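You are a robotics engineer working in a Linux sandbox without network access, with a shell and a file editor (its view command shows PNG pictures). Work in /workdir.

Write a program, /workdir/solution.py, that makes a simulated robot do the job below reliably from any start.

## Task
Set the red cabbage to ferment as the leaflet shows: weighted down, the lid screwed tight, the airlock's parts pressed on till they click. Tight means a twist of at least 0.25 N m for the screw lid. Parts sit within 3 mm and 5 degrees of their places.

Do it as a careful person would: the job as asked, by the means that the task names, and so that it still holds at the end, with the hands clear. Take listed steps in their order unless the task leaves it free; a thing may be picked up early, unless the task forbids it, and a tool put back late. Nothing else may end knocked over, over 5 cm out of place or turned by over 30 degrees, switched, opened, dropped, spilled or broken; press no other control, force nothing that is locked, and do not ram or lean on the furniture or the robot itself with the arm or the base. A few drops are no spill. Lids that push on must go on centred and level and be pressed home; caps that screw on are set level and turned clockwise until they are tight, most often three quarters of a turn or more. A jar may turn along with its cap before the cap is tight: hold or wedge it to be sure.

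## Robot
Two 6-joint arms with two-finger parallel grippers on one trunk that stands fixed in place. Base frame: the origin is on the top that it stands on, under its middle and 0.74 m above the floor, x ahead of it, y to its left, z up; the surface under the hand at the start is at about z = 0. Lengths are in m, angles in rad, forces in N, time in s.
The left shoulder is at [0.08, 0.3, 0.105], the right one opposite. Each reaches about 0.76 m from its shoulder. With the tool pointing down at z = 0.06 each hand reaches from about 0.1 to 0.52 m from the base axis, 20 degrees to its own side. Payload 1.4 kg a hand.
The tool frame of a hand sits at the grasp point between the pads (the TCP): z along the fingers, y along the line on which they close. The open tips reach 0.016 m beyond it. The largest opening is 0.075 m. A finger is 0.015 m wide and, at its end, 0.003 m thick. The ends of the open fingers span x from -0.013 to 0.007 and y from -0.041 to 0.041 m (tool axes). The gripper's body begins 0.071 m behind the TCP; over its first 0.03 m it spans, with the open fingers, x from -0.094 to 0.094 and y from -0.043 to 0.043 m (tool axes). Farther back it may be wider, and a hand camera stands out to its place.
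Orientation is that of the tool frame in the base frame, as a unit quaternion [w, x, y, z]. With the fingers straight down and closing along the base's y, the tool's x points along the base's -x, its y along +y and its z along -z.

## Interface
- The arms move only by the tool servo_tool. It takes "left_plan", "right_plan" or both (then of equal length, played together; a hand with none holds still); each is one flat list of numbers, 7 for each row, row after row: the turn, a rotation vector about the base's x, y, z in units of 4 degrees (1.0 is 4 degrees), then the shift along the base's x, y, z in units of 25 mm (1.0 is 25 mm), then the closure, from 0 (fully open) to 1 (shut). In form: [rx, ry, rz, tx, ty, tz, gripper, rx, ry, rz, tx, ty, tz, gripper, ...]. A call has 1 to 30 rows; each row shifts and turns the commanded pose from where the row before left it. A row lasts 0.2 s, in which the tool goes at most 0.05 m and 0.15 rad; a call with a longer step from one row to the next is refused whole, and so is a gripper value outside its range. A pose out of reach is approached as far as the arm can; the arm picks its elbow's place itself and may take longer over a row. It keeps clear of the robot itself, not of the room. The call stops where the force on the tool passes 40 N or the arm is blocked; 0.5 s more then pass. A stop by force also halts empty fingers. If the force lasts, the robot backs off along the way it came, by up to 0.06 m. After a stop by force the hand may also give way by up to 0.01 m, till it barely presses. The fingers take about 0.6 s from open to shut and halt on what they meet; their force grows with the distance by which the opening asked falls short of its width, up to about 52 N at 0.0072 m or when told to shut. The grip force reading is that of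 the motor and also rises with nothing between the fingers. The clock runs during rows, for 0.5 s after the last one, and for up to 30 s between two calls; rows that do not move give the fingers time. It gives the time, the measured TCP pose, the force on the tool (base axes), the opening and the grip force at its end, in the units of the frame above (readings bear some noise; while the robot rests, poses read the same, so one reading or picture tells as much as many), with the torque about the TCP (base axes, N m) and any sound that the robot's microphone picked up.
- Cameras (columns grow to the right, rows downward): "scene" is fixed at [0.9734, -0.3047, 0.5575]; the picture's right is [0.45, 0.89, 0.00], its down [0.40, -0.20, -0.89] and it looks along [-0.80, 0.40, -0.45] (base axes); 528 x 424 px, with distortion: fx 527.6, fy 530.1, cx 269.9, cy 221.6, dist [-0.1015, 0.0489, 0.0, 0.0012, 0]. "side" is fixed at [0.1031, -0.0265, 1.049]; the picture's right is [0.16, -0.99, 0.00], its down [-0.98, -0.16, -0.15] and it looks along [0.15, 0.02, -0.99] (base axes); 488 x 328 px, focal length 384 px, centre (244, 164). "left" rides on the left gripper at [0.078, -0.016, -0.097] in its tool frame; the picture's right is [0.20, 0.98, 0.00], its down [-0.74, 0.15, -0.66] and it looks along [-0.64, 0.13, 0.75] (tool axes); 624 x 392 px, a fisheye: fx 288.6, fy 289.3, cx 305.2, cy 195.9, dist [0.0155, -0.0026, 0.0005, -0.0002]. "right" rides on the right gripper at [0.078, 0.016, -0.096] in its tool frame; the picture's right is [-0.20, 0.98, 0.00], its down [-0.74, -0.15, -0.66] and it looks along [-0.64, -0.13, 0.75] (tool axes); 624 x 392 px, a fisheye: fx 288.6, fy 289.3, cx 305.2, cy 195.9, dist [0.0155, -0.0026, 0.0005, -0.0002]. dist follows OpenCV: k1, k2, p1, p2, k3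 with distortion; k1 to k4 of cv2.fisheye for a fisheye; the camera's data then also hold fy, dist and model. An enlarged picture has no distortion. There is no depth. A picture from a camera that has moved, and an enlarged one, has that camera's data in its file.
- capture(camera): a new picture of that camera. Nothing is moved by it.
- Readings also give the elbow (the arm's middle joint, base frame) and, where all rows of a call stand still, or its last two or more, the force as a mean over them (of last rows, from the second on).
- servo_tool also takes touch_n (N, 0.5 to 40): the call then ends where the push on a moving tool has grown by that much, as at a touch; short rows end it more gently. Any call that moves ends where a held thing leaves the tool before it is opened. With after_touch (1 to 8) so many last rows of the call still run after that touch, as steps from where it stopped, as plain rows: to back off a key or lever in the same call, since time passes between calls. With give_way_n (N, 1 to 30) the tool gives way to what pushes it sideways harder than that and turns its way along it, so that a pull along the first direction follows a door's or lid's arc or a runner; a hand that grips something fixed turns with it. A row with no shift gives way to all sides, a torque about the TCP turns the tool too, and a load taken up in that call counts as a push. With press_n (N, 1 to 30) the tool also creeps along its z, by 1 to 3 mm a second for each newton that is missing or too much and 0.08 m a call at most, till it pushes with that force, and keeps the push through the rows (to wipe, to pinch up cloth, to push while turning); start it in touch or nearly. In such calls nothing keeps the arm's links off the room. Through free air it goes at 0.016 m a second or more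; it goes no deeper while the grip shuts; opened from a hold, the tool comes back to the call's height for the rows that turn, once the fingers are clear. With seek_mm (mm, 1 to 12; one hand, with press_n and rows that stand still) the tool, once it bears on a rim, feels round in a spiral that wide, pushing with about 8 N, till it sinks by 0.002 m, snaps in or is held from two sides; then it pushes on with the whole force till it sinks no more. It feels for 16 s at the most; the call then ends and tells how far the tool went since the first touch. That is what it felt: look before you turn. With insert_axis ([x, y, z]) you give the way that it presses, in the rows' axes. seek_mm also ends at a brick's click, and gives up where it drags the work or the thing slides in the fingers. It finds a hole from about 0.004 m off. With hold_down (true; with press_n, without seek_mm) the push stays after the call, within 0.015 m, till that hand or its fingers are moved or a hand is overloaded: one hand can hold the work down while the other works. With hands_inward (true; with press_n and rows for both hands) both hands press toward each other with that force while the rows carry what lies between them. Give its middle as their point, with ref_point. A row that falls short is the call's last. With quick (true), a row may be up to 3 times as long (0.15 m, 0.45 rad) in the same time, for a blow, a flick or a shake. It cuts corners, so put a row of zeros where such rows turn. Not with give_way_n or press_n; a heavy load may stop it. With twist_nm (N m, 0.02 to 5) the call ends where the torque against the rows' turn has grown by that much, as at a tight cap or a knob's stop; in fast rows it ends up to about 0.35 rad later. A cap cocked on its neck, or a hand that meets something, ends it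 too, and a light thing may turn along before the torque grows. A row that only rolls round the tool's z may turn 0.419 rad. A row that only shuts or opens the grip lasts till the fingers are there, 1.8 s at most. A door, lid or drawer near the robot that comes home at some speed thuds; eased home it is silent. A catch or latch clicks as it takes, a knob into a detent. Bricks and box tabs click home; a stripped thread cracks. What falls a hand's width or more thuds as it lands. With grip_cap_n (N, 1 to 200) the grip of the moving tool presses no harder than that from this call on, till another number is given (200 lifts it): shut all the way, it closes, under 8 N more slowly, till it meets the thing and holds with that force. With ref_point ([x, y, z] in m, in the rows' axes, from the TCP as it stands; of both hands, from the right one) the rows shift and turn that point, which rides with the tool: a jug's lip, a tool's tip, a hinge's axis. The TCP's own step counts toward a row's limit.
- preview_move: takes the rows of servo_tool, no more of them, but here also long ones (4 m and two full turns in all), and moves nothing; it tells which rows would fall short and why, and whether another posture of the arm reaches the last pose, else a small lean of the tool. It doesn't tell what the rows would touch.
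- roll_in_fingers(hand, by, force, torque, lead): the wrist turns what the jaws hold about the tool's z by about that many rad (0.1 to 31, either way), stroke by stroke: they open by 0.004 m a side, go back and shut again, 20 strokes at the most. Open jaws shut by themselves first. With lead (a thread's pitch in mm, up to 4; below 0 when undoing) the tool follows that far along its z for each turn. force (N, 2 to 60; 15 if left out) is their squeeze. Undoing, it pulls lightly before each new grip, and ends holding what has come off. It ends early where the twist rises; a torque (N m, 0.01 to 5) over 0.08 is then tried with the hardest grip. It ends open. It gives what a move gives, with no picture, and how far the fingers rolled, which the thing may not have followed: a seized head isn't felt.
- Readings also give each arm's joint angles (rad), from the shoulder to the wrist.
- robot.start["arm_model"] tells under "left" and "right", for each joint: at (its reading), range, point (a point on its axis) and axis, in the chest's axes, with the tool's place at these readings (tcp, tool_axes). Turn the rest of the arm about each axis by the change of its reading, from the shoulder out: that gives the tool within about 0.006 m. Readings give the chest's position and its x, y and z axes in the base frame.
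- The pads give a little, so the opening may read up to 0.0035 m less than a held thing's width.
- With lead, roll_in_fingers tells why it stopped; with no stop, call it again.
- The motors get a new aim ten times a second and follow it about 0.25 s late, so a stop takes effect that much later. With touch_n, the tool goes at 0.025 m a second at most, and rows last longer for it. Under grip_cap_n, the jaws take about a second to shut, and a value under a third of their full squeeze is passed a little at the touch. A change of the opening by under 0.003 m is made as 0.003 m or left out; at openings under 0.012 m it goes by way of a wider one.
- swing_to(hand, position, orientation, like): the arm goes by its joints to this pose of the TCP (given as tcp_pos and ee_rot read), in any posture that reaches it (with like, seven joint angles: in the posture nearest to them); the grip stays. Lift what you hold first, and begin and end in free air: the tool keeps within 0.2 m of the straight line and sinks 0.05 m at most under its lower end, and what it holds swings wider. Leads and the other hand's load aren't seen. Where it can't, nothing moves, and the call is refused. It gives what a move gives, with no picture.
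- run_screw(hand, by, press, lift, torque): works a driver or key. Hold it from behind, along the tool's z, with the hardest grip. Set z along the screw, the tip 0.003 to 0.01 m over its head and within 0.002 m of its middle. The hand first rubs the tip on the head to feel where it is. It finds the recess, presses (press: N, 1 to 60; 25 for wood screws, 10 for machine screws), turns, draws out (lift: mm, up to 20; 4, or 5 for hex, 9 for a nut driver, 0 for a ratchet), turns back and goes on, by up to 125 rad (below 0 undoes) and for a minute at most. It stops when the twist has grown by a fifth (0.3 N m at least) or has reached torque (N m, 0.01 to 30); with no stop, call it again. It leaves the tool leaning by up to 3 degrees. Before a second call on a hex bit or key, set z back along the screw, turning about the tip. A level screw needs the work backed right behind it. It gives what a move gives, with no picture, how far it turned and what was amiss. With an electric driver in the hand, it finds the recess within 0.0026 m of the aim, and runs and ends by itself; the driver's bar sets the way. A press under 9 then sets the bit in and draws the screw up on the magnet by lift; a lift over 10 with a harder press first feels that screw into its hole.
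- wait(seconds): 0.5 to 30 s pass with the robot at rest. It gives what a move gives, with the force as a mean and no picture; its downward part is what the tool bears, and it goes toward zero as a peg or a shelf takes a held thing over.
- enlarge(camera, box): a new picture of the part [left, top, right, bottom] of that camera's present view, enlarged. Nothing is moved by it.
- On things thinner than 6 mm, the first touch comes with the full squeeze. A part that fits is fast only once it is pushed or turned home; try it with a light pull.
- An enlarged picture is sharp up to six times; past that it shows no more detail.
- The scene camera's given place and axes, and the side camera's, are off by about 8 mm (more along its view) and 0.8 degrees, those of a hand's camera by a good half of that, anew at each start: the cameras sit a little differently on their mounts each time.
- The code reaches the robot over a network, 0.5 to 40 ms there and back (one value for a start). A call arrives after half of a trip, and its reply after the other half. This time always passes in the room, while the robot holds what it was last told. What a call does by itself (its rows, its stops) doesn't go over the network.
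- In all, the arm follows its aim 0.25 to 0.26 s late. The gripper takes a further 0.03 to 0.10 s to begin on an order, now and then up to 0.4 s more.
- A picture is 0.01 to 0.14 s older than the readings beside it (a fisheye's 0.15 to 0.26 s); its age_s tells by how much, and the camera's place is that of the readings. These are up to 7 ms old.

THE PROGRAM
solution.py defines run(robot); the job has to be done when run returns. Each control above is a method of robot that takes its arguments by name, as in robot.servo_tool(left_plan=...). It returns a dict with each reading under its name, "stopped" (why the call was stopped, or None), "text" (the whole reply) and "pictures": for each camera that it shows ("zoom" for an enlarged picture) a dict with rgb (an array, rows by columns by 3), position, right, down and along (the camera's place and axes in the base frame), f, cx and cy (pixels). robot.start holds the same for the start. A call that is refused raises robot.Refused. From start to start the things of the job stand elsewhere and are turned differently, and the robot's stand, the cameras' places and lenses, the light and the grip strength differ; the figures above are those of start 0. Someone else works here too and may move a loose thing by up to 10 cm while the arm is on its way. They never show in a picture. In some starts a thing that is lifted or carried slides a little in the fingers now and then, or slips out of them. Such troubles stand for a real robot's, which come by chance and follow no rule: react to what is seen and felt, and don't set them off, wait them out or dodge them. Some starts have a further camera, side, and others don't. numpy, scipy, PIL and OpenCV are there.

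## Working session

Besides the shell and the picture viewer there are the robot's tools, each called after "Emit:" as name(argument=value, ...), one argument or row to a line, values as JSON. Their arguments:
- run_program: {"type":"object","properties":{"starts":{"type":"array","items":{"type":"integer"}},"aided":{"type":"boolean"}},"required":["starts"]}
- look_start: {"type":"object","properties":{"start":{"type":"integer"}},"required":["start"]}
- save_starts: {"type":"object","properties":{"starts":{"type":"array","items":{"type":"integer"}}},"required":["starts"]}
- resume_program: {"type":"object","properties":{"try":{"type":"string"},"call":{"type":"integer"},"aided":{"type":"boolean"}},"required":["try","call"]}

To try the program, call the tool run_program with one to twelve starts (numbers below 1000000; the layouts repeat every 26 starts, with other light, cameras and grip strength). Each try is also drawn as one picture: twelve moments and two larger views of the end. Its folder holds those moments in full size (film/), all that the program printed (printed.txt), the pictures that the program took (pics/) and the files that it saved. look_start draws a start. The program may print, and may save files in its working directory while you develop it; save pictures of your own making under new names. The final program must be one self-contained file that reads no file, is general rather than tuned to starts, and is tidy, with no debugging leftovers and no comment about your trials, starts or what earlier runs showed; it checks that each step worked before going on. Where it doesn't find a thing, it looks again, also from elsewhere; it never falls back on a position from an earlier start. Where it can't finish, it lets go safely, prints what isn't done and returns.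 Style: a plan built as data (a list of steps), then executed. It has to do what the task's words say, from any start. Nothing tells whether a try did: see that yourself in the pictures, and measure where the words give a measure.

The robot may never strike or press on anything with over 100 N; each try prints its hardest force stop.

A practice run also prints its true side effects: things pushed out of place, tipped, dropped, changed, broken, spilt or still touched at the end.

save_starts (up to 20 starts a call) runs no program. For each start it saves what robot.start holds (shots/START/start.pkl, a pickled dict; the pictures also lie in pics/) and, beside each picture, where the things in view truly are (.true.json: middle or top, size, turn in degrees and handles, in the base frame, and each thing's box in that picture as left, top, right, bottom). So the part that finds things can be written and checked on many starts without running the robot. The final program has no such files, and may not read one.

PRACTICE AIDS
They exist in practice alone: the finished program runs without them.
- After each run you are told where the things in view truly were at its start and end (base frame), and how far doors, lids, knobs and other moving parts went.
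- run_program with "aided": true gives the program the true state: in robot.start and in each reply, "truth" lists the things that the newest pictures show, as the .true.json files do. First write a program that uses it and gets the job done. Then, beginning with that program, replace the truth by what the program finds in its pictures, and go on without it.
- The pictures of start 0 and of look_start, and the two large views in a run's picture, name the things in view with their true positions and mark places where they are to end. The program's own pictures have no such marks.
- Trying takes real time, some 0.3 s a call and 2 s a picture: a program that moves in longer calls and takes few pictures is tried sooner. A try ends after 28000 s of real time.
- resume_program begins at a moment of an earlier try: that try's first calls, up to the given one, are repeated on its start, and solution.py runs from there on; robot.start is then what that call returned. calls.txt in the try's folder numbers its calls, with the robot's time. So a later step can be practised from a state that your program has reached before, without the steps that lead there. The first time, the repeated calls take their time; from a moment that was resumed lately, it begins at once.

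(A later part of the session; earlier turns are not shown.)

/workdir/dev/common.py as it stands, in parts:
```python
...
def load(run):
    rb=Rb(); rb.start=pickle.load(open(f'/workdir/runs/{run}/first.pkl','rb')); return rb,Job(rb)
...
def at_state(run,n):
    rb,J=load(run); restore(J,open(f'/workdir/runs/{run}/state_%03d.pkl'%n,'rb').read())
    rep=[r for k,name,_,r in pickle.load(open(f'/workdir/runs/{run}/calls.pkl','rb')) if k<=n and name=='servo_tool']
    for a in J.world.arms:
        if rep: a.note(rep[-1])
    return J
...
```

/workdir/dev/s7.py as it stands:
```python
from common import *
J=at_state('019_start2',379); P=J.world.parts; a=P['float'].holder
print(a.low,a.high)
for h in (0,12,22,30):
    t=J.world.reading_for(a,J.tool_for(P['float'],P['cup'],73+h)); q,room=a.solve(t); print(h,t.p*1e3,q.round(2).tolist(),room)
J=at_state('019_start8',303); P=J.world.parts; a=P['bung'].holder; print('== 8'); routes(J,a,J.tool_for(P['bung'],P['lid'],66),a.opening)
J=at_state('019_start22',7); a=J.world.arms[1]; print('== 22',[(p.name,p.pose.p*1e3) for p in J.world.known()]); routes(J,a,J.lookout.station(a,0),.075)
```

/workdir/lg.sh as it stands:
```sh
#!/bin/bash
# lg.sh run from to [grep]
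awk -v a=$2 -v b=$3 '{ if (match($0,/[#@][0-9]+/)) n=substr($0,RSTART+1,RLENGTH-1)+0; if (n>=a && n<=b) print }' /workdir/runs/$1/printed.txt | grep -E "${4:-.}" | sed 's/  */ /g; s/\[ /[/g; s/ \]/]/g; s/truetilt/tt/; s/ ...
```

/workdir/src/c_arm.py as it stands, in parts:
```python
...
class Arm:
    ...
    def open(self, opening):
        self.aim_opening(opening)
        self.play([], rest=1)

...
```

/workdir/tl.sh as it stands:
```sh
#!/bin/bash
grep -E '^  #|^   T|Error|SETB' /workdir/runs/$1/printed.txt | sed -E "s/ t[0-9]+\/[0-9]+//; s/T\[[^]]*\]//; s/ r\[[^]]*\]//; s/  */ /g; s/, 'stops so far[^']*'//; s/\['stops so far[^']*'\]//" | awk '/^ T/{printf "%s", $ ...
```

```bash
cd /workdir/dev && export OMP_NUM_THREADS=1 && time python3 s7.py; cat s8.py; cd ..; W=230 ./lg.sh 019_start12 248 300 | grep -v "fingers True" | head -90
```

```text
[-2.6 -1.5  0.  -1.5  0.  -2.1] [3.  2.1 3.1 1.5 3.1 2.1]
0 [359.2  71.5 310.6] [0.89, 0.46, 0.65, 1.2, 1.56, -0.03] 0.286123109450043
12 [359.3  71.2 322.2] [0.89, 0.56, 0.4, 1.34, 1.55, -0.03] 0.1432891821915055
22 [359.4  71.4 332.4] [0.89, 0.84, -0.19, 1.66, 1.55, -0.03] -1.0
30 [359.4  71.5 340.5] [0.89, 0.39, 0.72, 1.2, 1.55, -0.03] -1.0
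== 8
from [ 158.5 -153.7   98.4] to [276.6  60.6 265.4] rooms [np.float64(0.29), np.float64(0.33)]
 h 0 8 1
    hand vs [   0.    0.   60. 2000.] [ 44   6 120] at 10 / 27
    load vs [284.6  53.6  18.6 203.4] [214  22  22] at 26 / 27
    load vs [ 169.6 -159.8   33.    40. ] [ 25  25 270] at 0 / 27
    load vs [ 165.4 -218.3   33.    40. ] [ 27  27 312] at 0 / 27
    fingers vs [ 164.7 -222.5   17.    92.1] [ 30  30 313] at 0 / 27
 h 0.12 11 11
    hand vs [   0.    0.   60. 2000.] [ 44 -14 120] at 10 / 40
    load vs [284.6  53.6  18.6 203.4] [214  22  22] at 39 / 40
    load vs [ 169.6 -159.8   33.    40. ] [ 25  25 270] at 0 / 40
    load vs [ 165.4 -218.3   33.    40. ] [ 27  27 312] at 0 / 40
    fingers vs [ 164.7 -222.5   17.    92.1] [ 30  30 313] at 0 / 40
 h 0.3 11 11
    hand vs [   0.    0.   60. 2000.] [ 44 -14 120] at 10 / 40
    load vs [284.6  53.6  18.6 203.4] [214  22  22] at 39 / 40
    load vs [ 169.6 -159.8   33.    40. ] [ 25  25 270] at 0 / 40
    load vs [ 165.4 -218.3   33.    40. ] [ 27  27 312] at 0 / 40
    fingers vs [ 164.7 -222.5   17.    92.1] [ 30  30 313] at 0 / 40
== 22 [('jar', array([281.1,  91.2,  11.8])), ('plate', array([349. , 210.5,  12. ])), ('weight 1', array([274.7, 314. ,  12. ])), ('weight 2', array([359.4, 319.1,  12. ])), ('gasket', array([199.5, 201.4,  12.1]))]
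from [ 399.5 -297.   130.8] to [ 220. -260.  210.] rooms [np.float64(0.06), np.float64(0.04)]
 h 0 5 1
    fingers vs [3500.4   90.4 3000.   270. ] [ 26  -7 218] at 3 / 24
    fingers vs [  280.4 -3339.6  3000.    120. ] [ 3  3 98] at 0 / 24
    hand vs [3500.4   90.4 3000.   270. ] [ 27   6 238] at 2 / 24
    forearm vs [3500.4   90.4 3000.   270. ] [  7   7 270] at 0 / 24
    fingers vs [3470.4   90.4 3000.   130. ] [ 44  44 245] at 0 / 24
 h 0.12 14 5
    fingers vs [3500.4   90.4 3000.   270. ] [ 26 -17 218] at 6 / 37
    fingers vs [  280.4 -3339.6  3000.    120. ] [ 3  3 98] at 0 / 37
    hand vs [3500.4   90.4 3000.   270. ] [ 27   6 238] at 2 / 37
    forearm vs [3500.4   90.4 3000.   270. ] [  7   7 270] at 0 / 37
    fingers vs [3470.4   90.4 3000.   130. ] [ 44  44 245] at 0 / 37
 h 0.3 20 7
    fingers vs [3500.4   90.4 3000.   270. ] [ 26 -17 218] at 6 / 45
    fingers vs [  280.4 -3339.6  3000.    120. ] [ 3  3 98] at 0 / 45
    hand vs [3500.4   90.4 3000.   270. ] [ 27   6 238] at 2 / 45
    forearm vs [3500.4   90.4 3000.   270. ] [  7   7 270] at 0 / 45
    fingers vs [3470.4   90.4 3000.   130. ] [ 44  44 245] at 0 / 45
exec(open('/workdir/dev/common.py').read())
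rb,J=load('018_start3'); W=J.world; A={a.name:a for a in W.arms}
o=pickle.load(open('/workdir/runs/018_start3/oracle.pkl','rb')); D=[]
for name,z,cl,tilt,turn,r,text in o:
    if 'body' in text and cl!=.6 and r<.218:
        arm=A[name]; h0=-arm.side*20*DEG; R=attitude(h0+turn*DEG,tilt*DEG); r-=.0025
        pose=Pose(arm.foot+[r*np.cos(h0),r*np.sin(h0),z]-R@PADS,R); q=arm.solve(pose)[0]; D.append((arm,pose,arm.links(q),z,tilt,turn,r))
def seg(p,a,b): t=np.clip((p-a)@(b-a)/((b-a)@(b-a)),0,1); return np.linalg.norm(p-a-np.outer(t,b-a),axis=1)
def terms(x,d):
    arm,pose,L=d[:3]; f,h=arm.spheres(pose,FULL_OPENING); cam=pose.outer(arm.mount.p+x[:3]*[1,arm.side,1]*MM)[None]; col=np.array([[*arm.foot[:2],x[3]*MM,x[4]*MM]]); s=np.vstack([f,h[:-2]])
    return np.array([seg(cam,L[1].p,L[2].p)[0]-x[5]*MM,(column_gaps(f,col)-f[:,3:]).min(),(column_gaps(h[:-2],col)-h[:-2,3:]).min()-x[8]*MM,column_gaps(cam,col).min()-x[6]*MM,(seg(s[:,:3],L[1].p,L[2].p)-s[:,3]).min()-x[7]*MM])*1e3
from scipy.optimize import least_squares
x0=np.array([9,0,-10,62,135,80,30,50,0.])
s=least_squares(lambda x:np.r_[[terms(x,d).min() for d in D],.1*(x-x0)],x0,loss='soft_l1',f_scale=2); print(s.x,np.std(s.fun))
for d in D:
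    t=terms(s.x,d)
    if abs(t.min())>4 or (abs(d[5])<=40 and d[0].name=='left'): print(d[0].name,d[3:6],'%.0f'%(d[6]*1e3),t,t.argmin())
 @248 r jar ok s0.56 x1 tw[0.3 0.2 -0.8][-0.1 0.1 0.2] at[272.8 50.7 11.1] lean[0. 0.] err[2.8 1.7 -1.2] tt 0
 @248 r lid ok s0.67 x3 tw[0.8 -0.1 1.][0.1 -0.1 -0.4] at[273.2 50.8 159.1] lean[0.3 -0.1] err[3.3 1.7 0.] tt 0
 SEAT lid True [0.9 0.3 0.3]
== carry_out after #248 ring cpu 32
 #249 r n14 d[-60.8 -176.5 9.] r[1.6 -5. 7.3] -> [200.7 -122.4 246.5] w75.0/0 F[2.2 2.1 3.8] 
== choose_grasp after #249 left cpu 32
 #250 preview_move left hand would fall short: row 3 (row 3: the arm would meet the robot's body; short by 0. None
 #251 preview_move left hand would fall short: row 3 (row 3: the arm would meet the robot's body; short by 0. None
 #252 preview_move left hand would fall short: row 3 (row 3: the arm would meet the robot's body; short by 0. None
 #253 preview_move left hand would fall short: row 3 (row 3: the arm would meet the robot's body; short by 0. None
 #254 preview_move left hand would fall short: row 3 (row 3: the arm would meet the robot's body; short by 0. None
 #255 preview_move left hand would fall short: row 3 (row 3: the arm would meet the robot's body; short by 0. None
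 #256 preview_move left hand would fall short: row 3 (row 3: the arm would meet the robot's body; short by 0. None
 #257 preview_move left hand would fall short: row 3 (row 3: the arm would meet the robot's body; short by 0. None
 #258 preview_move left hand would fall short: row 3 (row 3: the arm would meet the robot's body; short by 0. None
 #259 preview_move left hand would fall short: row 3 (row 3: the arm would meet the robot's body; short by 0. None
 #260 preview_move left hand would fall short: row 3 (row 3: the arm would meet the robot's body; short by 0. None
 #261 preview_move left hand would fall short: row 3 (row 3: the arm would meet the robot's body; short by 0. None
 #262 preview_move left hand would fall short: row 3 (row 3: the arm would meet the robot's body; short by 0. None
 #263 preview_move left hand would fall short: row 3 (row 3: the arm would meet the robot's body; short by 0. None
 #264 l n27 d[98.5 263.3 -23.4] r[2. 9.7 88.] -> [244.4 452. 225.4] w75.0/0 F[1.4 1.6 3.7] 
== choose_grasp after #264 right cpu 34
 #265 preview_move every row is in reach None
 grasp right tilt 40 spin 127
== take after #265 right cpu 38
!! SETBACK in take no free way for the hand
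!! SETBACK in carry_out no free way for the hand
Setback with the ring: no free way for the hand
== carry_out after #265 ring cpu 39
== choose_grasp after #265 left cpu 39
 #266 preview_move every row is in reach None
 grasp left tilt 20 spin 21
== take after #266 left cpu 41
 #267 l n25 d[-70.8 -186.8 -161.2] r[-1.7 -0.9 -18.6] -> [176.2 264. 63.6] w75.0/0 F[1. -0.1 2.4] 
 @268 l ring ok s0.78 x1 tw[2.3 0.5 -1.4][-0.2 0. 0.1] at[168.9 271.9 12.] lean[0. 0.] err[-2.1 2.9 -0.3] tt 0
 #269 l n4 d[-4.8 3.1 -18.1] r[0.4 -0. 0.4] -> [170.6 267. 45.9] w75.0/0 F[0.1 0.3 2.5] 
 @270 l ring ok s0.74 x0 tw[-0.3 -0.4 -0.2][-0.1 -0. -0.] at[168.7 271.4 12.] lean[0. 0.] err[-2.3 2.4 -0.3] tt 0
 #271 l n4 d[0.6 -0.4 -10.9] r[-0.1 -0.2 0.1] -> [170.6 266.8 35.1] w75.0/0 F[1. -1.5 1.8] 
 #272 l n3 d[3.3 -1.9 -1.5] r[8.8 17.2 -0.1] -> [175.8 263.4 37.] w74.5/0 F[3.2 1.3 20.6] 
 #273 l n14 d[-4.8 2.8 -4.6] r[-7.9 -16.9 1.] -> [168.5 267.1 31.6] w74.5/0 F[-5.2 0.3 24.5] 
 #274 l n10 d[11.8 -5.7 2.6] r[31.3 59.4 0.3] -> [175.2 263.1 37.7] w74.6/0 F[1.8 1. 16.8] stopped in row 5 (left hand): the force on the tool passed its limit at 44 N (the readings are from after the stop); the commanded pose is 
!! SETBACK in take stopped in row 5 (left hand): the force on the tool passed its limit at 44 N (the readings are from after the stop); the commanded pose is now the measured one
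!! SETBACK in carry_out stopped in row 5 (left hand): the force on the tool passed its limit at 44 N (the readings are from after the stop); the commanded pose is now the measured one
Setback with the ring: stopped in row 5 (left hand): the force on the tool passed its limit at 44 N (the readings are from after the stop); the commanded pose is now the measured one
== carry_out after #274 ring cpu 42
== choose_grasp after #274 left cpu 42
 #275 preview_move left hand would fall short: row 3 (row 3: the arm would meet the robot's body; short by 0. None
 #276 preview_move left hand would fall short: row 2, 3 (row 2: the arm would meet the robot's body; short by None
 #277 preview_move left hand would fall short: row 3 (row 3: the arm would meet the robot's body; short by 0. None
 #278 preview_move left hand would fall short: row 1, 2, 3 (row 1: the arm would meet the robot's body; short None
 #279 l n27 d[70.9 189.2 187.4] r[-6.2 -15.6 18.5] -> [242.6 452.3 221.6] w75.0/0 F[-2.2 -2.6 -3.5] 
== choose_grasp after #279 right cpu 44
 #280 preview_move every row is in reach None
 grasp right tilt 40 spin 127
== take after #280 right cpu 48
!! SETBACK in take no free way for the hand
!! SETBACK in carry_out no free way for the hand
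Setback with the ring: no free way for the hand
== carry_out after #280 ring cpu 49
== choose_grasp after #280 left cpu 49
 #281 preview_move every row is in reach None
 grasp left tilt 20 spin 21
== take after #281 left cpu 51
 #282 l n26 d[-71. -186.1 -156.9] r[-1.1 -1.3 -18.4] -> [172.6 266.6 65.9] w75.0/0 F[-0.2 -2.9 1.2] 
 @283 l ring ok s0.77 x0 tw[1.1 0.1 -0.][-0. 0.1 0.2] at[168.2 272.2 12.] lean[0. 0.] err[-2.8 3.2 -0.3] tt 0
 #284 l n4 d[-1.8 1.1 -20.3] r[0.2 0.1 -0.1] -> [170.2 267.4 44.5] w75.0/0 F[1.5 -1.2 2.3] 
 @285 l ring ok s0.74 x0 tw[-0.7 0.3 0.5][-0.2 -0.1 -0.1] at[169. 271.9 12.] lean[0. 0.] err[-2. 2.9 -0.3] tt 0
 #286 l n4 d[1.1 -0.5 -10.] r[0. -0.1 -0.1] -> [170.8 266.7 33.9] w75.0/0 F[1.6 0.7 1.9] 
 #287 l n2 d[2.7 -0.8 -0.5] r[5.9 11.6 0.2] -> [175.1 264.5 35.9] w74.6/0 F[0.4 3.2 16.7] 
 #288 l n10 d[-3.6 2.3 -3.3] r[-5.2 -11.7 1.1] -> [170.1 266.2 32.9] w74.8/0 F[0.4 1.4 11.8] 
 #289 l n2 d[3.3 -0.6 0.5] r[5.7 10.7 0.5] -> [172.8 264.7 34.8] w74.5/0 F[0.5 3.6 24.3] 
 #290 l n10 d[-1.4 1.9 -2.1] r[-5.4 -11.1 -0.] -> [169.8 267.4 32.1] w74.6/0 F[-4.2 -1.5 19.7] 
 #291 l n2 d[3.9 -1.7 1.3] r[6.3 12.2 0.1] -> [172.5 265.4 34.4] w74.5/0 F[0.6 2.6 25.6] 
 #292 l n11 d[-1.2 1.3 -1.9] r[-6. -12.9 -0.3] -> [169.6 267.8 31.8] w74.5/0 F[-7.3 -0.8 25.3] 
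 #293 l n2 d[0. 0. 0.] r[0. 0. 0.] -> [172.7 266.4 33.] w61.5/5 F[-2.8 1.2 25.7] {'grip_cap_n': 15} 
 #294 l n1 d[0. 0. 0.] r[0. 0. 0.] -> [174.6 261.8 33.1] w74.0/0 F[-5.8 -2.3 24.] 
!! SETBACK in take the fingers missed the ring
!! SETBACK in carry_out the fingers missed the ring
Setback with the ring: the fingers missed the ring
== carry_out after #294 ring cpu 52
 #295 l n28 d[50.9 -6.9 183.] r[19.2 0.3 -67.3] -> [225.7 263.9 211.7] w74.5/0 F[-1.2 -0.3 -0.8] 
 @297 l ring ok s0.97 x0 tw[-0.5 1.1 1.][0. -0. -0.] at[170.8 271.3 12.] lean[0. 0.] err[-0.2 2.3 -0.2] tt 0
== choose_grasp after #297 left cpu 53
 #298 preview_move left hand would fall short: row 3 (row 3: the arm would meet the robot's body; short by 0. None
 #299 preview_move left hand would fall short: row 3 (row 3: the arm would meet the robot's body; short by 0. None
 #300 preview_move left hand would fall short: row 3 (row 3: the arm would meet the robot's body; short by 0. None
real	0m0.608s
user	0m0.559s
sys	0m0.036s
```

```bash
cd /workdir/dev && cat > s9.py <<'E'
from common import *
C=pickle.load(open('/workdir/runs/019_start12/calls.pkl','rb'))
for n,name,k,r in C:
    if n in (263,265,266,269,271,272,273,326):
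        print(n,name,r['text'][:420].replace('\n',' | '))
        if name=='servo_tool': print('   ',r['left_ee_rot'],r['left_joint angles'])
E
python3 s9.py; sed -n 1,60p /workdir/runs/018_start3/printed.txt | cut -c1-200 | grep -v "#" | head -40; cat x_oracle.py
```

```text
263 preview_move left hand would fall short: row 3 (row 3: the arm would meet the robot's body; short by 0.032 m and 0.175 rad; no clear posture reaches the last pose from here; it does with the tool turned by [-0.087, 0.244, 0.0] rad about the base axes)
265 preview_move every row is in reach
266 preview_move every row is in reach
269 servo_tool clock: 301.4 | left_tcp_pos: [0.1706, 0.267, 0.0459] | left_ee_rot: [0.199, -0.146, 0.968, 0.043] | left_wrist_force: [0.1, 0.3, 2.5] | left_torque: [-0.02, 0.08, -0.08] | left_width: 0.075 | left_finger_force: 0.1 | left_joint angles: [0.473, -0.827, 0.0, 2.625, 1.061, 1.871, 0.73] | left_elbow: [-0.095, 0.3802, 0.284] | right_tcp_pos: [0.2003, -0.1228, 0.2456] | right_ee_rot: [0.271, -0.545, 0.778, 0.156] | right_wrist_force: [0.1, 0.8,
    [0.199, -0.146, 0.968, 0.043] [0.473, -0.827, 0.0, 2.625, 1.061, 1.871, 0.73]
271 servo_tool clock: 302.9 | left_tcp_pos: [0.1706, 0.2668, 0.0351] | left_ee_rot: [0.201, -0.146, 0.968, 0.042] | left_wrist_force: [1.0, -1.5, 1.8] | left_torque: [0.03, 0.08, -0.03] | left_width: 0.075 | left_finger_force: 0.0 | left_joint angles: [0.475, -0.833, 0.0, 2.669, 1.019, 1.871, 0.731] | left_elbow: [-0.0961, 0.3801, 0.283] | right_tcp_pos: [0.2003, -0.1228, 0.2456] | right_ee_rot: [0.271, -0.545, 0.778, 0.156] | right_wrist_force: [-0.1, 
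    [0.201, -0.146, 0.968, 0.042] [0.475, -0.833, 0.0, 2.669, 1.019, 1.871, 0.731]
272 servo_tool clock: 304.0 | left_tcp_pos: [0.1758, 0.2634, 0.037] | left_ee_rot: [0.068, -0.117, 0.982, 0.13] | left_wrist_force: [3.2, 1.3, 20.6] | left_torque: [-0.91, -0.07, -0.01] | left_width: 0.0745 | left_finger_force: 0.0 | left_joint angles: [0.475, -0.391, 0.0, 2.491, 1.077, 1.862, 0.716] | left_elbow: [-0.0121, 0.3372, 0.3488] | right_tcp_pos: [0.2003, -0.1228, 0.2456] | right_ee_rot: [0.271, -0.545, 0.778, 0.156] | right_wrist_force: [0.8,
    [0.068, -0.117, 0.982, 0.13] [0.475, -0.391, 0.0, 2.491, 1.077, 1.862, 0.716]
273 servo_tool clock: 307.3 | left_tcp_pos: [0.1685, 0.2671, 0.0316] | left_ee_rot: [0.197, -0.153, 0.967, 0.045] | left_wrist_force: [-5.2, 0.3, 24.5] | left_torque: [-0.89, -0.14, -0.16] | left_width: 0.0745 | left_finger_force: 0.1 | left_joint angles: [0.485, -0.829, 0.0, 2.683, 1.018, 1.878, 0.756] | left_elbow: [-0.095, 0.381, 0.2832] | right_tcp_pos: [0.2003, -0.1228, 0.2456] | right_ee_rot: [0.271, -0.545, 0.778, 0.156] | right_wrist_force: [0.4
    [0.197, -0.153, 0.967, 0.045] [0.485, -0.829, 0.0, 2.683, 1.018, 1.878, 0.756]
326 servo_tool clock: 380.6 | left_tcp_pos: [0.1731, 0.2662, 0.0357] | left_ee_rot: [0.228, -0.154, 0.961, 0.026] | left_wrist_force: [-2.6, -4.0, 16.0] | left_torque: [0.51, 0.33, 0.1] | left_width: 0.0741 | left_finger_force: 0.0 | left_joint angles: [0.48, -0.909, 0.0, 2.695, 1.005, 1.88, 0.744] | left_elbow: [-0.1069, 0.3871, 0.2671] | left hand out of reach, approached as far as the arm can: row 2 (row 2: the arm would meet the robot's body; sh
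    [0.228, -0.154, 0.961, 0.026] [0.48, -0.909, 0.0, 2.695, 1.005, 1.88, 0.744]
left 0.02 0 -15 175b 140b 120b 100b 125b 130b 125b  95b  85   95b 120b 130b 145b
left 0.02 0   0 150b 135b 130b 120b 135b 160b 160b 115b  95b 115b 130b 135b 150b
left 0.02 0  10 150b 135b 130b 130b 140b 180b 185b 140b 110b 130b 135b 135b 150b
left 0.02 0  20 220j 135b 130b 135b 145b 200b 200b 150b 120b 135b 135b 130b 220j
left 0.02 0  35 220j 215j 130b 135b 130b 200b 210b 205b 155b 140b 130b 215j 220j
left 0.02 0  45 220j 220j 165j 135b 155b 195b 205b 210b 165b 135b 165j 220j 220j
left 0.02 0.6 -15 175b 140b 120b 100b 125b 130b 125b  95b  85   95b 120b 130b 145b
left 0.02 0.6   0 150b 135b 130b 120b 135b 160b 160b 115b  95b 115b 130b 135b 150b
left 0.02 0.6  10 150b 135b 130b 130b 140b 180b 185b 140b 110b 130b 135b 135b 150b
left 0.02 0.6  20 220j 135b 130b 135b 145b 200b 200b 150b 120b 135b 135b 130b 220j
left 0.02 0.6  35 220j 215j 130b 135b 130b 200b 210b 205b 155b 140b 130b 215j 220j
left 0.02 0.6  45 220j 220j 165j 135b 155b 195b 205b 210b 165b 135b 165j 220j 220j
left 0.064 0.3 -15 150b 125b 115b 105b  90b 100b 100b  85   85  100b 115b 125b 150b
left 0.064 0.3   0 145b 125b 120b 115b 110b 130b 130b  85   95b 115b 125b 125b 145b
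left 0.064 0.3  10 135b 125b 125b 120b 115b 160b 160b  85  100b 120b 125b 125b 135b
left 0.064 0.3  20 220j 120b 130b 130b 110b 180b 185b  90b 110b 130b 130b 120b 220j
left 0.064 0.3  35 220j 215j 130b 140b 130b 215b 220b 160b 125b 135b 130b 215j 220j
left 0.064 0.3  45 220j 220j 165j 145b 140b 220b 220b 175b 140b 140b 165j 220j 220j
right 0.064 0.3 -15 150b 125b 115b 105b  85   85  100b 100b  90b 105b 115b 125b 150b
right 0.064 0.3   0 145b 125b 125b 115b  95b  85  130b 135b 110b 115b 125b 125b 145b
right 0.064 0.3  10 135b 125b 125b 120b 100b  85  160b 160b 115b 125b 125b 125b 135b
right 0.064 0.3  20 220j 120b 130b 130b 110b  95b 185b 180b 115b 130b 130b 120b 220j
right 0.064 0.3  35 220j 215j 130b 135b 125b 165b 215b 215b 130b 140b 130b 215j 220j
right 0.064 0.3  45 220j 220j 165j 140b 140b 175b 220b 220b 140b 145b 160j 220j 220j
--------------------------------------------------------------------------------------------------------------------------------------------------------------------------------------------------------
import re
def experiment(job, spy):
    out = []
    for arm in job.world.arms:
      for z, closure in ((.02, 0), (.02, .6), (.064, .3)) if arm.name == 'left' else ((.064, .3),):
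        for tilt in (-15, 0, 10, 20, 35, 45):
            line = []
            for turn in range(-120, 121, 20):
                arm.closure = closure; h0 = -arm.side * 20 * DEG; R = attitude(h0 + turn * DEG, tilt * DEG); rs = np.arange(.215, .084, -.005)
                poses = [Pose(arm.foot + [r * np.cos(h0), r * np.sin(h0), z] - R @ PADS, R) for r in rs]
                post = np.linspace(arm.joints, arm.solve(poses[0])[0], 4)[1:-1]
                rows = arm.rows([arm.links(j)[-1] for j in post] + poses, arm.reading, np.inf)
                try: text = spy.r.preview_move(**arm.plan(rows))['text']
                except spy.Refused as e: text = 'fall short: row 3 ' + str(e)
                m = re.search(r'fall short: row ([\d, ]+)', text); bad = [int(x) - 3 for x in re.findall(r'\d+', m.group(1)) if int(x) >= 3] if m else []
                rmin = rs[bad[0]] + .005 if bad else rs[-1]; out.append((arm.name, z, closure, tilt, turn, rmin, text)); line.append('%3.0f%s' % (rmin * 1e3, 'b' if 'body' in text else 'j' if bad else ' '))
            print(arm.name, z, closure, '%3d' % tilt, ' '.join(line))
    pickle.dump(out, open('oracle.pkl', 'wb'))
```

```bash
cd /workdir && grep -l "left the tool" runs/*/printed.txt; grep -h -B6 "^  #.*left the tool" runs/*/printed.txt | grep -E "^  #|^==" | sed 's/  */ /g' | cut -c1-170; cd dev; cat > s9.py <<'E'
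from common import *
C=pickle.load(open('/workdir/runs/019_start12/calls.pkl','rb'))
for n,name,k,r in C:
    if n in (326,332):
        print(n,name,[l for l in r['text'].split('\n') if 'reach' in l])
E
python3 s9.py; cd ..; W=200 ./lg.sh 019_start11 140 160; W=200 ./lg.sh 019_start11 291 300
```

```text
runs/014_start0/printed.txt
runs/019_start21/printed.txt
 #65 t82/179 l n5 d[ 0.3 -1.3 -25.9] r[-0.6 -0.5 -0.4] -> [428.9 288.3 44.6] w73.9/0 F[-1.2 0.5 3. ] T[0.05, 0.05, -0.02] 
 #67 t84/183 l n4 d[ 0.5 -0.2 -10.8] r[-0.2 0. -0.2] -> [428.8 288.8 32.7] w73.9/0 F[-4.2 -0.5 0.8] T[0.05, 0.03, 0.04] 
 #68 t85/185 l n2 d[0. 0. 0.] r[0. 0. 0.] -> [429.8 287. 32.1] w51.0/30 F[-4.9 0. -0.3] T[0.07, 0.02, -0.01] {'grip_cap_n': 30} 
 #69 t86/188 l n2 d[ 0. 0. 15.] r[0. 0. 0.] -> [431.4 287.8 44.4] w52.2/0 F[ 0.5 -0.4 -2.9] T[0.04, -0.05, 0.02] 
== offer after #69 weight 2 cpu 13
 #70 t88/190 l n22 d[ -96.1 -224.8 166.4] r[ 3.3 -1.3 -38.7] -> [430.2 288.4 64.1] w21.5/0 F[-0.1 -0.8 -2.9] T[0.02, -0.04, 0.02] stopped in row 1 (left hand): the held t
 #57 t70/181 l n4 d[ 2.5 -1.2 -9.4] r[-0.1 0. 0.1] -> [349.5 269.9 34.7] w69.6/0 F[ 0.5 -0.2 2.6] T[0.06, 0.06, -0.04] 
 #58 t71/182 l n1 d[-1.9 0.4 -2. ] r[0.1 0.4 0. ] -> [347.3 270.5 31.4] w69.6/0 F[-4. 0.6 -1.5] T[0.11, 0.03, 0.0] 
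 #59 t73/186 l n2 d[0. 0. 0.] r[0. 0. 0.] -> [347.3 269.2 31.7] w51.2/27 F[-0.8 0.4 0. ] T[0.01, -0.02, -0.02] {'grip_cap_n': 30} 
 #60 t74/188 l n3 d[-0.5 0.1 15. ] r[-0. -0. -0.] -> [347.2 268.9 44.3] w51.2/26 F[ 0.9 0.6 -3.6] T[0.01, -0.08, -0.06] 
== offer after #60 weight 1 cpu 12
 #61 t76/191 l n22 d[ -22.8 -223.1 166.5] r[ 1.8 -1.5 -37.9] -> [344.2 269. 127.6] w10.4/0 F[-0.1 0. 0.4] T[-0.02, -0.02, -0.02] stopped in row 4 (left hand): the held th
326 servo_tool ["left hand out of reach, approached as far as the arm can: row 2 (row 2: the arm would meet the robot's body; short by 0.003 m and 0.087 rad)"]
332 servo_tool ["left hand out of reach, approached as far as the arm can: row 1 (row 1: the arm would meet the robot's body; short by 0.024 m and 0.0 rad)"]
 #140 r n3 d[-0.5 -0.1 15.] r[0. -0. -0.] -> [375.7 -175.6 63.4] w36.4/41 F[1.4 -0.8 -3.] 
== offer after #140 lid cpu 20
 #141 r n20 d[-64.9 246. 172.] r[0.4 0.8 47.7] -> [312.1 68.9 236.6] w36.4/41 F[-5.9 -6.2 -6.6] 
 @142 l jar ok s0.63 x2 tw[2.6 -0.6 1.][-0.2 0.2 -0.5] at[307.7 84.6 12.] lean[0. 0.] err[1.7 3.6 -0.3] tt 0
 @142 l lid ok s0.72 x0 tw[-2. 0.1 -0.][0.2 -0.3 -0.2] at[307.8 80.4 198.] lean[-0.1 -0.] err[4.8 2.4 -0.1] tt 1
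 @143 r lid ok s0.67 x2 tw[-0.9 -0.6 -0.9][-0.1 -0.1 -0.4] at[307. 80.3 198.5] lean[-0.1 0.] err[4. 2.3 0.4] tt 1
 @143 r jar ok s0.65 x7 tw[0.2 0.5 -3.2][0.6 -0.2 0.6] at[308.8 84.8 12.1] lean[0. 0.] err[2.8 3.8 -0.2] tt 0
 #144 r n3 d[2.3 3.7 -15.1] r[-0.2 0.3 0.3] -> [311.7 70.5 221.1] w36.0/41 F[0.4 0.7 1.] 
 #145 r n1 d[1.9 2.6 1.2] r[0.3 -0.3 0.] -> [311.7 73.9 221.7] w36.0/41 F[-5. -6.6 -5.7] 
 #146 r n1 d[2.1 -0.9 0.6] r[0.1 -0.1 -0.3] -> [315.4 74.7 223.3] w36.0/40 F[-6.2 -5.6 -5.6] 
 #147 r n1 d[-1.7 -1.7 -1.1] r[-0.3 0.2 0.] -> [313.6 72.9 218.9] w36.0/41 F[2.4 2.9 0.9] 
 #148 r n1 d[-0. 0.1 3.4] r[0.4 -0.3 0.] -> [314.6 74.4 223.] w36.0/41 F[-2.4 -1.5 -5.3] 
 @149 l jar ok s0.63 x1 tw[-0.1 -0.1 0.3][-0.2 -0.1 -0.1] at[308.7 84.8 12.] lean[0. 0.] err[2.7 3.8 -0.3] tt 0
 @149 l lid MISS s0.76 x21 tw[0.7 -5. 2.2][0.7 0.1 0.3] at[309.8 86.1 184.2] lean[0. 0.3] err[3.8 2.2 4.1] tt 0
 @149 l lid ok s0.76 x1 tw[0.7 -5. 2.3][0.7 0.3 0.3] at[310.1 85.7 179.6] lean[0.4 -0.3] err[4.2 1.6 -0.5] tt 0
 @150 r lid ok s0.66 x1 tw[0.2 0.8 0.9][-0.5 -0. -0.4] at[310.4 87.4 182.5] lean[-0.1 -1.] err[4.4 3. 0.4] tt 1
 @150 r jar ok s0.59 x3 tw[-0.4 0.3 -1.7][0.3 -0. 0.3] at[309.3 84.6 12.] lean[0. 0.] err[3.3 3.6 -0.3] tt 0
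 #151 r n2 d[-0.6 -2.6 -5.2] r[-1.2 0.2 -0.] -> [314.1 72.8 219.6] w36.0/41 F[3.7 5.1 3.4] 
== insert after #151 lid cpu 21
 #152 r n4 d[-0.1 -0. -9.3] r[0. -0. 0.] -> [313.6 72.2 216.3] w36.0/41 F[2.5 2.3 9.1] 
 @153 l jar ok s0.63 x2 tw[1.1 0.8 -0.7][-0.3 0. 0.2] at[309. 85.2 12.] lean[0. 0.] err[3. 4.2 -0.3] tt 0
 @153 l lid ok s0.73 x0 tw[-0.8 1. 0.6][-0.2 -0.2 -0.5] at[309.2 84. 174.4] lean[-0.1 -0.3] err[5.2 1.9 0.3] tt 0
 @154 r lid ok s0.67 x1 tw[-0.2 -0.3 0.4][-0.1 0. -0.5] at[308.5 84.4 174.7] lean[-0.1 -0.4] err[4.5 2.3 0.6] tt 0
 @154 r jar ok s0.69 x5 tw[-0.1 -1.2 -1.4][-0.1 0. 0.4] at[309.4 84.6 12.] lean[0. 0.] err[3.4 3.6 -0.3] tt 0
!! SETBACK in insert the lid is caught on the jar
!! SETBACK in carry_out the lid is caught on the jar
Setback with the lid: the lid is caught on the jar
== carry_out after #154 lid cpu 22
== recover after #154 lid cpu 22
 #155 r n2 d[0. 0. 0.] r[0. 0. 0.] -> [313.6 72.2 216.3] w36.0/40 F[0.6 2.2 9.2] 
== offer after #155 lid cpu 22
 #156 r n4 d[0.8 0.2 21.6] r[-0.2 0.4 -0.3] -> [315.2 72.6 233.1] w36.0/41 F[-6.8 -5.8 -6.5] 
 @157 l jar ok s0.64 x1 tw[0.1 0.5 -0.9][-0.2 -0. 0.] at[308.7 85.2 12.] lean[0. 0.] err[2.7 4.2 -0.3] tt 0
 @157 l lid ok s0.75 x0 tw[0.7 -0.9 -0.1][0.1 0. -0.] at[310.2 85.3 190.6] lean[0.1 0.1] err[5.2 3.4 0.5] tt 1
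 @158 r lid ok s0.68 x1 tw[-0.1 0.5 -0.2][0. -0. -0.3] at[308.9 85.7 190.9] lean[0.2 0.1] err[4. 3.8 0.8] tt 1
 @158 r jar ok s0.67 x1 tw[-0.1 -0.5 -0.5][0.1 0. 0.2] at[309.3 84.7 12.] lean[0. 0.] err[3.3 3.7 -0.3] tt 0
 #159 r n3 d[0.4 -1.3 -7.9] r[0.1 -0.1 -0.3] -> [312.7 69.4 221.8] w36.0/41 F[5.7 5.7 4.6] 
 #160 r n2 d[1.5 2.5 3.6] r[0.9 -0.7 -0.2] -> [314.4 71.7 224.1] w36.0/40 F[-1.1 -1.4 -3.4] 
 @291 l lid ok s0.71 x0 tw[0.7 0.2 0.5][-0. 0. 0.1] at[307.9 85.5 159.7] lean[0.3 -0.1] err[3. 3.4 0.6] tt 0
 @291 l ring ok s0.81 x2 tw[0.7 0.1 -0.8][0.6 0.2 0.3] at[307.3 86.1 179.5] lean[0.2 -0.4] err[2.3 3. 0.3] tt 0
 SEAT ring True [0.1 0.9 0.5]
== carry_out after #291 bung cpu 34
 #292 l n15 d[-143.8 127.1 7.6] r[-4.7 -6.2 0.2] -> [163.8 207.6 239.8] w74.9/0 F[1.3 2.1 2.9] 
== choose_grasp after #292 right cpu 34
 #293 preview_move every row is in reach None
 grasp right tilt 40 spin -24
== take after #293 right cpu 36
 #294 r n30 d[2.6 34.1 63.2] r[23.1 -7.4 -90.1] -> [237.3 -64.4 296.] w44.1/0 F[1.9 1.9 3.3] 
 #295 r n11 d[-39.8 -93.3 -206.3] r[-24.8 10.2 -2.8] -> [198.5 -171.8 99.1] w44.1/0 F[-7.8 6.5 23.1] 
 @296 r bung ok s0.71 x3 tw[2.7 -1.8 1.9][0.9 -0.1 -1.] at[203.2 -142.2 25.9] lean[0. 0.] err[0.2 1.8 -0.1] tt 0
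 #297 r n7 d[4.7 18.4 -31.7] r[3.9 0.8 -1.5] -> [204.7 -174. 99.] w43.7/0 F[-0.9 1.1 9.1] stopped in row 5 (right hand): the force on the tool passed its limit at 46 N (the readings are from after the
!! SETBACK in take stopped in row 5 (right hand): the force on the tool passed its limit at 46 N (the readings are from after the stop); the commanded pose is now the measured one
!! SETBACK in carry_out stopped in row 5 (right hand): the force on the tool passed its limit at 46 N (the readings are from after the stop); the commanded pose is now the measured one
Setback with the bung: stopped in row 5 (right hand): the force on the tool passed its limit at 46 N (the readings are from after the stop); the commanded pose is now the measured one
== carry_out after #297 bung cpu 37
== choose_grasp after #297 right cpu 37
 #298 preview_move every row is in reach None
 grasp right tilt 40 spin -0
== take after #298 right cpu 39
 #299 r n11 d[-1.6 19.7 -13.1] r[7.3 3.5 21.2] -> [198.2 -155.3 82.1] w44.1/0 F[-0.6 0.3 2.] 
 @300 r bung ok s0.71 x10 tw[-0.8 2.9 8.4][0.1 -0. -0.3] at[209.9 -144.3 26.] lean[0. 0.] err[1.9 2.7 0.] tt 0
```

```bash
cd /workdir && for r in 020_start21 022_start21 023_start21; do echo "== $r"; W=170 ./tl.sh $r | cut -c1-170 | head -48; done
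```

```text
== 020_start21

 #339 wait {seconds: 0.5} None T start [ lid [0.32 047 181] 0 bung [0.32 047 202] 0] [29.9 0.7 0.1]
 #342 r n4 d[ -5.7 -7.8 -13. ] -> [307.9 49.4 243.3] w38.4/0 F[-0.8 -3.5 -4.1] 
 #343 r n1 d[0. 0. 0.] -> [307.9 49.6 243.2] w16.4/0 F[-0.2 -0.8 -0.1] 
 #344 r n2 d[ 2.7 2. -4.1] -> [308.4 49.7 242.4] w16.4/0 F[ 0.3 -0.8 10.9] 
 #345 r n1 d[ 2.4 1.9 -2.8] -> [309. 50.1 241.5] w16.4/1 F[-7.1 -8.2 6.3] 
 #346 r n1 d[ 1.8 1.6 -1.9] -> [310.9 51.7 241.9] w16.4/1 F[-4.6 -7.4 10.9] 
 #347 r n1 d[-0.2 -0. -2.2] -> [312.8 53.1 242.3] w16.4/1 F[-3.3 -4.8 15.3] 
 #348 r n1 d[-2.1 -1.4 -2.6] -> [311.3 52.1 241.4] w16.4/0 F[-3.3 -5.6 17. ] 
 #349 r n1 d[-0.6 -0.4 -1.7] -> [309.4 50.8 240.3] w16.4/0 F[-4.2 -6.8 17.7]  T hover [ lid [0.32 047 181] 0 bung [321 048 202] 0] [29.8 0.9 0.1]
 #352 r n1 d[ 1.1 2.2 -4.9] -> [310.3 53.8 236.6] w16.8/1 F[-6.5 -8.5 15.8] 
 #353 r n1 d[ 0.3 -0.5 -0.5] -> [311.5 55.3 237.5] w16.8/1 F[-4.7 -7.2 20.6] 
 #354 r n1 d[-0.9 -2.1 -1.3] -> [311.2 52. 236.2] w16.8/1 F[-4.3 -7.6 20.2] 
 #355 r n1 d[-0.6 1.2 -0.2] -> [310.9 55. 236.8] w16.8/1 F[-6.1 -8.7 15.8] 
 #356 r n1 d[-0.4 -1.8 -0.7] -> [310.5 52.7 235.9] w16.8/1 F[-4.6 -7.2 20.3] 
 #357 r n2 d[-2.4 -3.2 -5.6] -> [309.8 51.5 233.6] w16.8/1 F[-4.9 -7.7 22.6]  T 2 [ lid [0.32 048 181] 0 bung [321 049 202] 0] [29.8 0.9 0.1]
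 #358 r n2 d[-2.5 -3.3 -4.5] -> [309.3 51.8 232.4] w16.8/1 F[-5.2 -7.7 26.3]  T 4 [ lid [0.32 048 181] 0 bung [321 049 202] 0] [29.8 0.9 0.1]
 #359 r n2 d[-2.5 -3.4 -4.4] -> [309.1 52.1 231.9] w16.8/1 F[ -7.3 -10. 23.8]  T 6 [ lid [0.32 048 181] 0 bung [321 049 202] 0] [29.8 0.9 0.1]
 #360 r n2 d[-2.5 -3.4 -4.3] -> [308.7 51.7 230.9] w16.8/1 F[ -8.4 -11.3 26.2]  T 8 [ lid [0.32 048 181] 0 bung [321 049 202] 0] [29.8 0.9 0.1]
 #361 r n2 d[-2.6 -3.5 -4.2] -> [308. 51.9 230.3] w16.8/1 F[-4. -7.6 36.2]  T 10 [ lid [0.32 048 181] 0 bung [321 049 202] 0] [29.8 0.9 0.1]
 #362 r n2 d[-2.6 -3.5 -4.1] -> [308.4 50.9 229.3] w16.8/1 F[ -7.1 -10.8 34.7]  T 12 [ lid [0.32 048 181] 0 bung [321 049 202] 0] [29.8 0.9 0.1]
 #363 r n2 d[-2.7 -3.6 -3.9] -> [308.6 51. 240.6] w16.8/2 F[-5.2 -7.9 12. ] stopped in row 2 right hand: the force on the tool passed its limit at 42 N the readings are f
== 022_start21

 #339 wait {seconds: 0.5} None T start [ lid [0.32 047 181] 0 136.0 bung [0.32 047 202] 0 0.0] [29.9 0.7 0.1]
 #342 r n4 d[-1.4 -2.1 7.4] -> [313.7 57.6 266.9] w44.4/0 F[-3.4 -4.9 -6.7] 
 #344 r n5 d[ 0.2 0.7 -20.4] -> [312.5 55.4 242. ] w44.4/0 F[4.1 5.4 3.8] 
 #346 r n4 d[ 2.6 3.9 -5.3] -> [315.7 59.4 235.5] w44.4/0 F[4. 5.7 4.9] 
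 #347 r n2 d[0. 0. 0.] -> [315.1 60. 235.8] w24.8/30 F[2.3 2.2 2.6] {grip_cap_n: 30}  T held [ lid [0.32 047 181] 0 136.0 bung [0.32 047 202] 0 -1.0] [29.9 0.7 0.1]
 #348 r n2 d[0. 0. 3.] -> [315.2 59.9 241.3] w24.8/29 F[-3.9 -6.5 -5.5]  T 3 [ lid [0.32 047 181] 0 136.0 bung [0.32 047 208] 0 -1.0] [35.4 1.1 0.5]
 #349 r n2 d[0. 0. 3.] -> [315.4 60. 243.6] w24.8/30 F[-4.2 -6.1 -5.4]  T 6 [ lid [0.32 047 181] 0 136.0 bung [0.32 047 0.21] 0 -1.0] [37.7 1.3 0.5]
 #350 r n2 d[0. 0. 3.] -> [316.5 60.1 248. ] w24.8/29 F[-4.2 -4.8 -4.8]  T 9 [ lid [0.32 047 181] 0 136.0 bung [321 048 215] 1 -1.0] [42. 2.6 0.9]
 #351 r n2 d[0. 0. 3.] -> [316.6 61.6 252.6] w24.8/29 F[-4. -6.4 -6. ]  T 12 [ lid [0.32 047 181] 0 136.0 bung [322 049 219] 1 -1.0] [46.6 4.1 1.5] T up [ lid [0.32 047 1
 #354 r n2 d[ 0. 0. -4.] -> [314.9 59.8 246.1] w24.8/30 F[3.6 3.1 3.3]  T 8 [ lid [0.32 047 181] 0 136.0 bung [0.32 047 212] 0 -1.0] [40.3 0.8 0.8]
 #355 r n2 d[ 0. 0. -2.] -> [314.9 59.6 243.9] w24.8/30 F[3. 4.8 4. ]  T 6 [ lid [0.32 047 181] 0 136.0 bung [0.32 047 0.21] 0 -1.0] [38.1 0.6 0.7]
 #356 r n2 d[ 0. 0. -2.] -> [314.9 59.4 241. ] w24.8/29 F[3.8 4.9 4.2]  T 4 [ lid [0.32 047 181] 0 136.0 bung [0.32 047 207] 0 -1.0] [35.2 0.5 0.6]
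 #357 r n2 d[ 0. 0. -2.] -> [315.3 59.7 239.2] w24.8/30 F[4.3 5.5 4.8]  T 2 [ lid [0.32 047 181] 0 136.0 bung [0.32 047 205] 0 -1.0] [33.4 0.9 0.6]
 #358 r n2 d[ 0. 0. -2.] -> [314.7 59.6 236.1] w24.8/29 F[4.7 5.7 3.5]  T 0 [ lid [0.32 047 181] 0 136.0 bung [0.32 047 202] 0 -1.0] [30.2 0.3 0.7]
 #359 r n2 d[ 0. 0. -2.] -> [315. 59.9 235.7] w24.8/29 F[3.3 4.7 6.1]  T -2 [ lid [0.32 047 181] 0 136.0 bung [0.32 047 202] 0 -1.0] [29.8 0.6 0.7]
 #360 r n2 d[ 0. 0. -2.] -> [315.2 59.8 235.4] w24.8/29 F[3.2 3.6 9.1]  T -4 [ lid [0.32 047 181] 0 136.0 bung [0.32 047 202] 0 -1.0] [29.4 0.8 0.8]
 #361 r n3 d[-4.8 -6.5 -5.2] -> [314.7 59.6 235.1] w24.8/29 F[3.4 5.6 7.6]  T 4 [ lid [0.32 047 181] 0 136.0 bung [0.32 047 202] 0 -1.0] [29.1 0.3 0.8]
 #362 r n3 d[-3.7 -5.1 -6.6] -> [314.3 59.7 234.2] w24.8/30 F[-2. -3. -0.2]  T 7 [ lid [0.32 047 181] 0 136.0 bung [0.32 047 202] 0 -1.0] [28.3 0.3 0.5]
 #363 r n3 d[-3.8 -5.2 -6.4] -> [313.5 60.1 233.1] w24.8/30 F[-0.8 -4.5 5.9]  T 10 [ lid [0.32 047 181] 0 136.0 bung [0.32 047 202] 0 -1.0] [27.2 1.3 0.4]
 #364 r n3 d[-3.9 -5.3 -6.1] -> [313.1 58.4 231.8] w24.8/29 F[-1.6 -2.2 11. ]  T 13 [ lid [0.32 047 181] 0 136.0 bung [0.32 047 202] 0 -1.0] [25.9 2.3 0.4]
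 #365 r n3 d[-4. -5.4 -5.8] -> [312.5 58.2 231. ] w24.8/29 F[ 0.5 0.2 18.1]  T 16 [ lid [0.32 047 181] 0 136.0 bung [0.32 047 202] 0 -1.0] [25.1 2.8 0.3]
 #366 r n3 d[-5.4 -7.4 -7.3] -> [312.1 57.4 227.7] w24.8/29 F[-1.3 -1.5 18.3]  T 20 [ lid [0.32 047 181] 0 136.0 bung [0.32 047 202] 0 -1.0] [21.9 4. 0.5]
 #367 r n5 d[25.8 34.9 41.5] -> [315.3 59.5 238.2] w24.8/29 F[-4.2 -4.8 -3.9]  T end [ lid [0.32 047 181] 0 136.0 bung [0.32 047 205] 1 -1.0] [32.3 0.9 0.7]
== 023_start21

 #339 wait {seconds: 0.5} None T start [ lid [0.32 047 181] 0 136.0 bung [0.32 047 202] 0 0.0] [29.9 0.7 0.1]
 #342 r n4 d[-1.4 -2.1 7.4] -> [313.7 57.6 266.9] w44.4/0 F[-3.4 -4.9 -6.7] 
 #344 r n5 d[ 0.2 0.6 -20.4] -> [312.4 55.7 242. ] w44.4/0 F[4.2 5.3 3.8] 
 #346 r n4 d[ 2.7 4. -5.3] -> [315.1 60.1 235.3] w44.4/0 F[4.3 5.7 5. ] 
 #347 r n2 d[0. 0. 0.] -> [315.4 59.8 235.8] w24.8/30 F[3.9 5.7 5.1] {grip_cap_n: 30}  T held [ lid [0.32 047 181] 0 136.0 bung [0.32 047 202] 0 0.0] [29.9 0.9 0.1]
 #348 r n2 d[-0. 0. -2.] -> [314.9 60.1 235.6] w24.8/29 F[2.7 3.7 6.5]  T turn [ lid [0.32 047 181] 0 136.0 bung [0.32 047 202] 0 0.0] [29.6 0.8 0.3]
 #349 r n6 d[-0.6 0.3 0.1] -> [314.3 60.8 237.1] w24.8/30 F[-4.1 -6.8 0.7]  T turn [ lid [0.32 047 181] 0 136.0 bung [0.32 047 204] 0 -6.0] [31. 1.3 0.4]
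 #350 r n6 d[-0.5 0.3 0. ] -> [313.9 60.8 237. ] w24.8/29 F[-1.8 -6.1 0. ]  T turn [ lid [0.32 047 181] 0 136.0 bung [0.32 047 204] 1 -13.0] [30.8 1.2 0.8]
 #351 r n6 d[-0.5 0.4 -0. ] -> [313.4 61.4 236.9] w24.8/29 F[-2.1 -6.6 -0.7]  T turn [ lid [0.32 047 181] 0 136.0 bung [0.32 047 203] 0 -19.0] [30.8 1.2 0.3]
 #352 r n6 d[-0.4 0.4 -0.1] -> [313.4 60.9 236.8] w24.4/29 F[-2.4 -7.3 0.5] [heard: snap] T turn [ lid [0.32 047 181] 0 141.0 bung [0.32 047 203] 0 -27.0] [30.9 0.8 0.3]
 #353 r n2 d[0. 0. 3.] -> [313.2 60.9 237.4] w24.4/28 F[-1.7 -6.8 -6.2]  T 3 [ lid [0.32 047 181] 0 141.0 bung [0.32 047 203] 1 -27.0] [31.5 0.6 0.1]
 #354 r n2 d[0. 0. 3.] -> [313.4 60.9 237.9] w24.4/28 F[ -2.3 -7.1 -10.5]  T 6 [ lid [0.32 047 181] 0 141.0 bung [0.32 047 203] 1 -27.0] [32.1 0.6 0.3]
 #355 r n2 d[0. 0. 3.] -> [312.5 60.1 238.8] w24.4/29 F[ -2.3 -6.5 -11.4]  T 9 [ lid [318 046 181] 1 142.0 bung [318 046 204] 2 -27.0] [33.1 1.3 1. ]
 #356 r n2 d[0. 0. 3.] -> [310.4 59.5 239.2] w24.4/29 F[ -2.4 -7.4 -19.2]  T 12 [ lid [316 045 182] 1 142.0 bung [316 045 205] 1 -28.0] [33.7 3.7 1.9]
```

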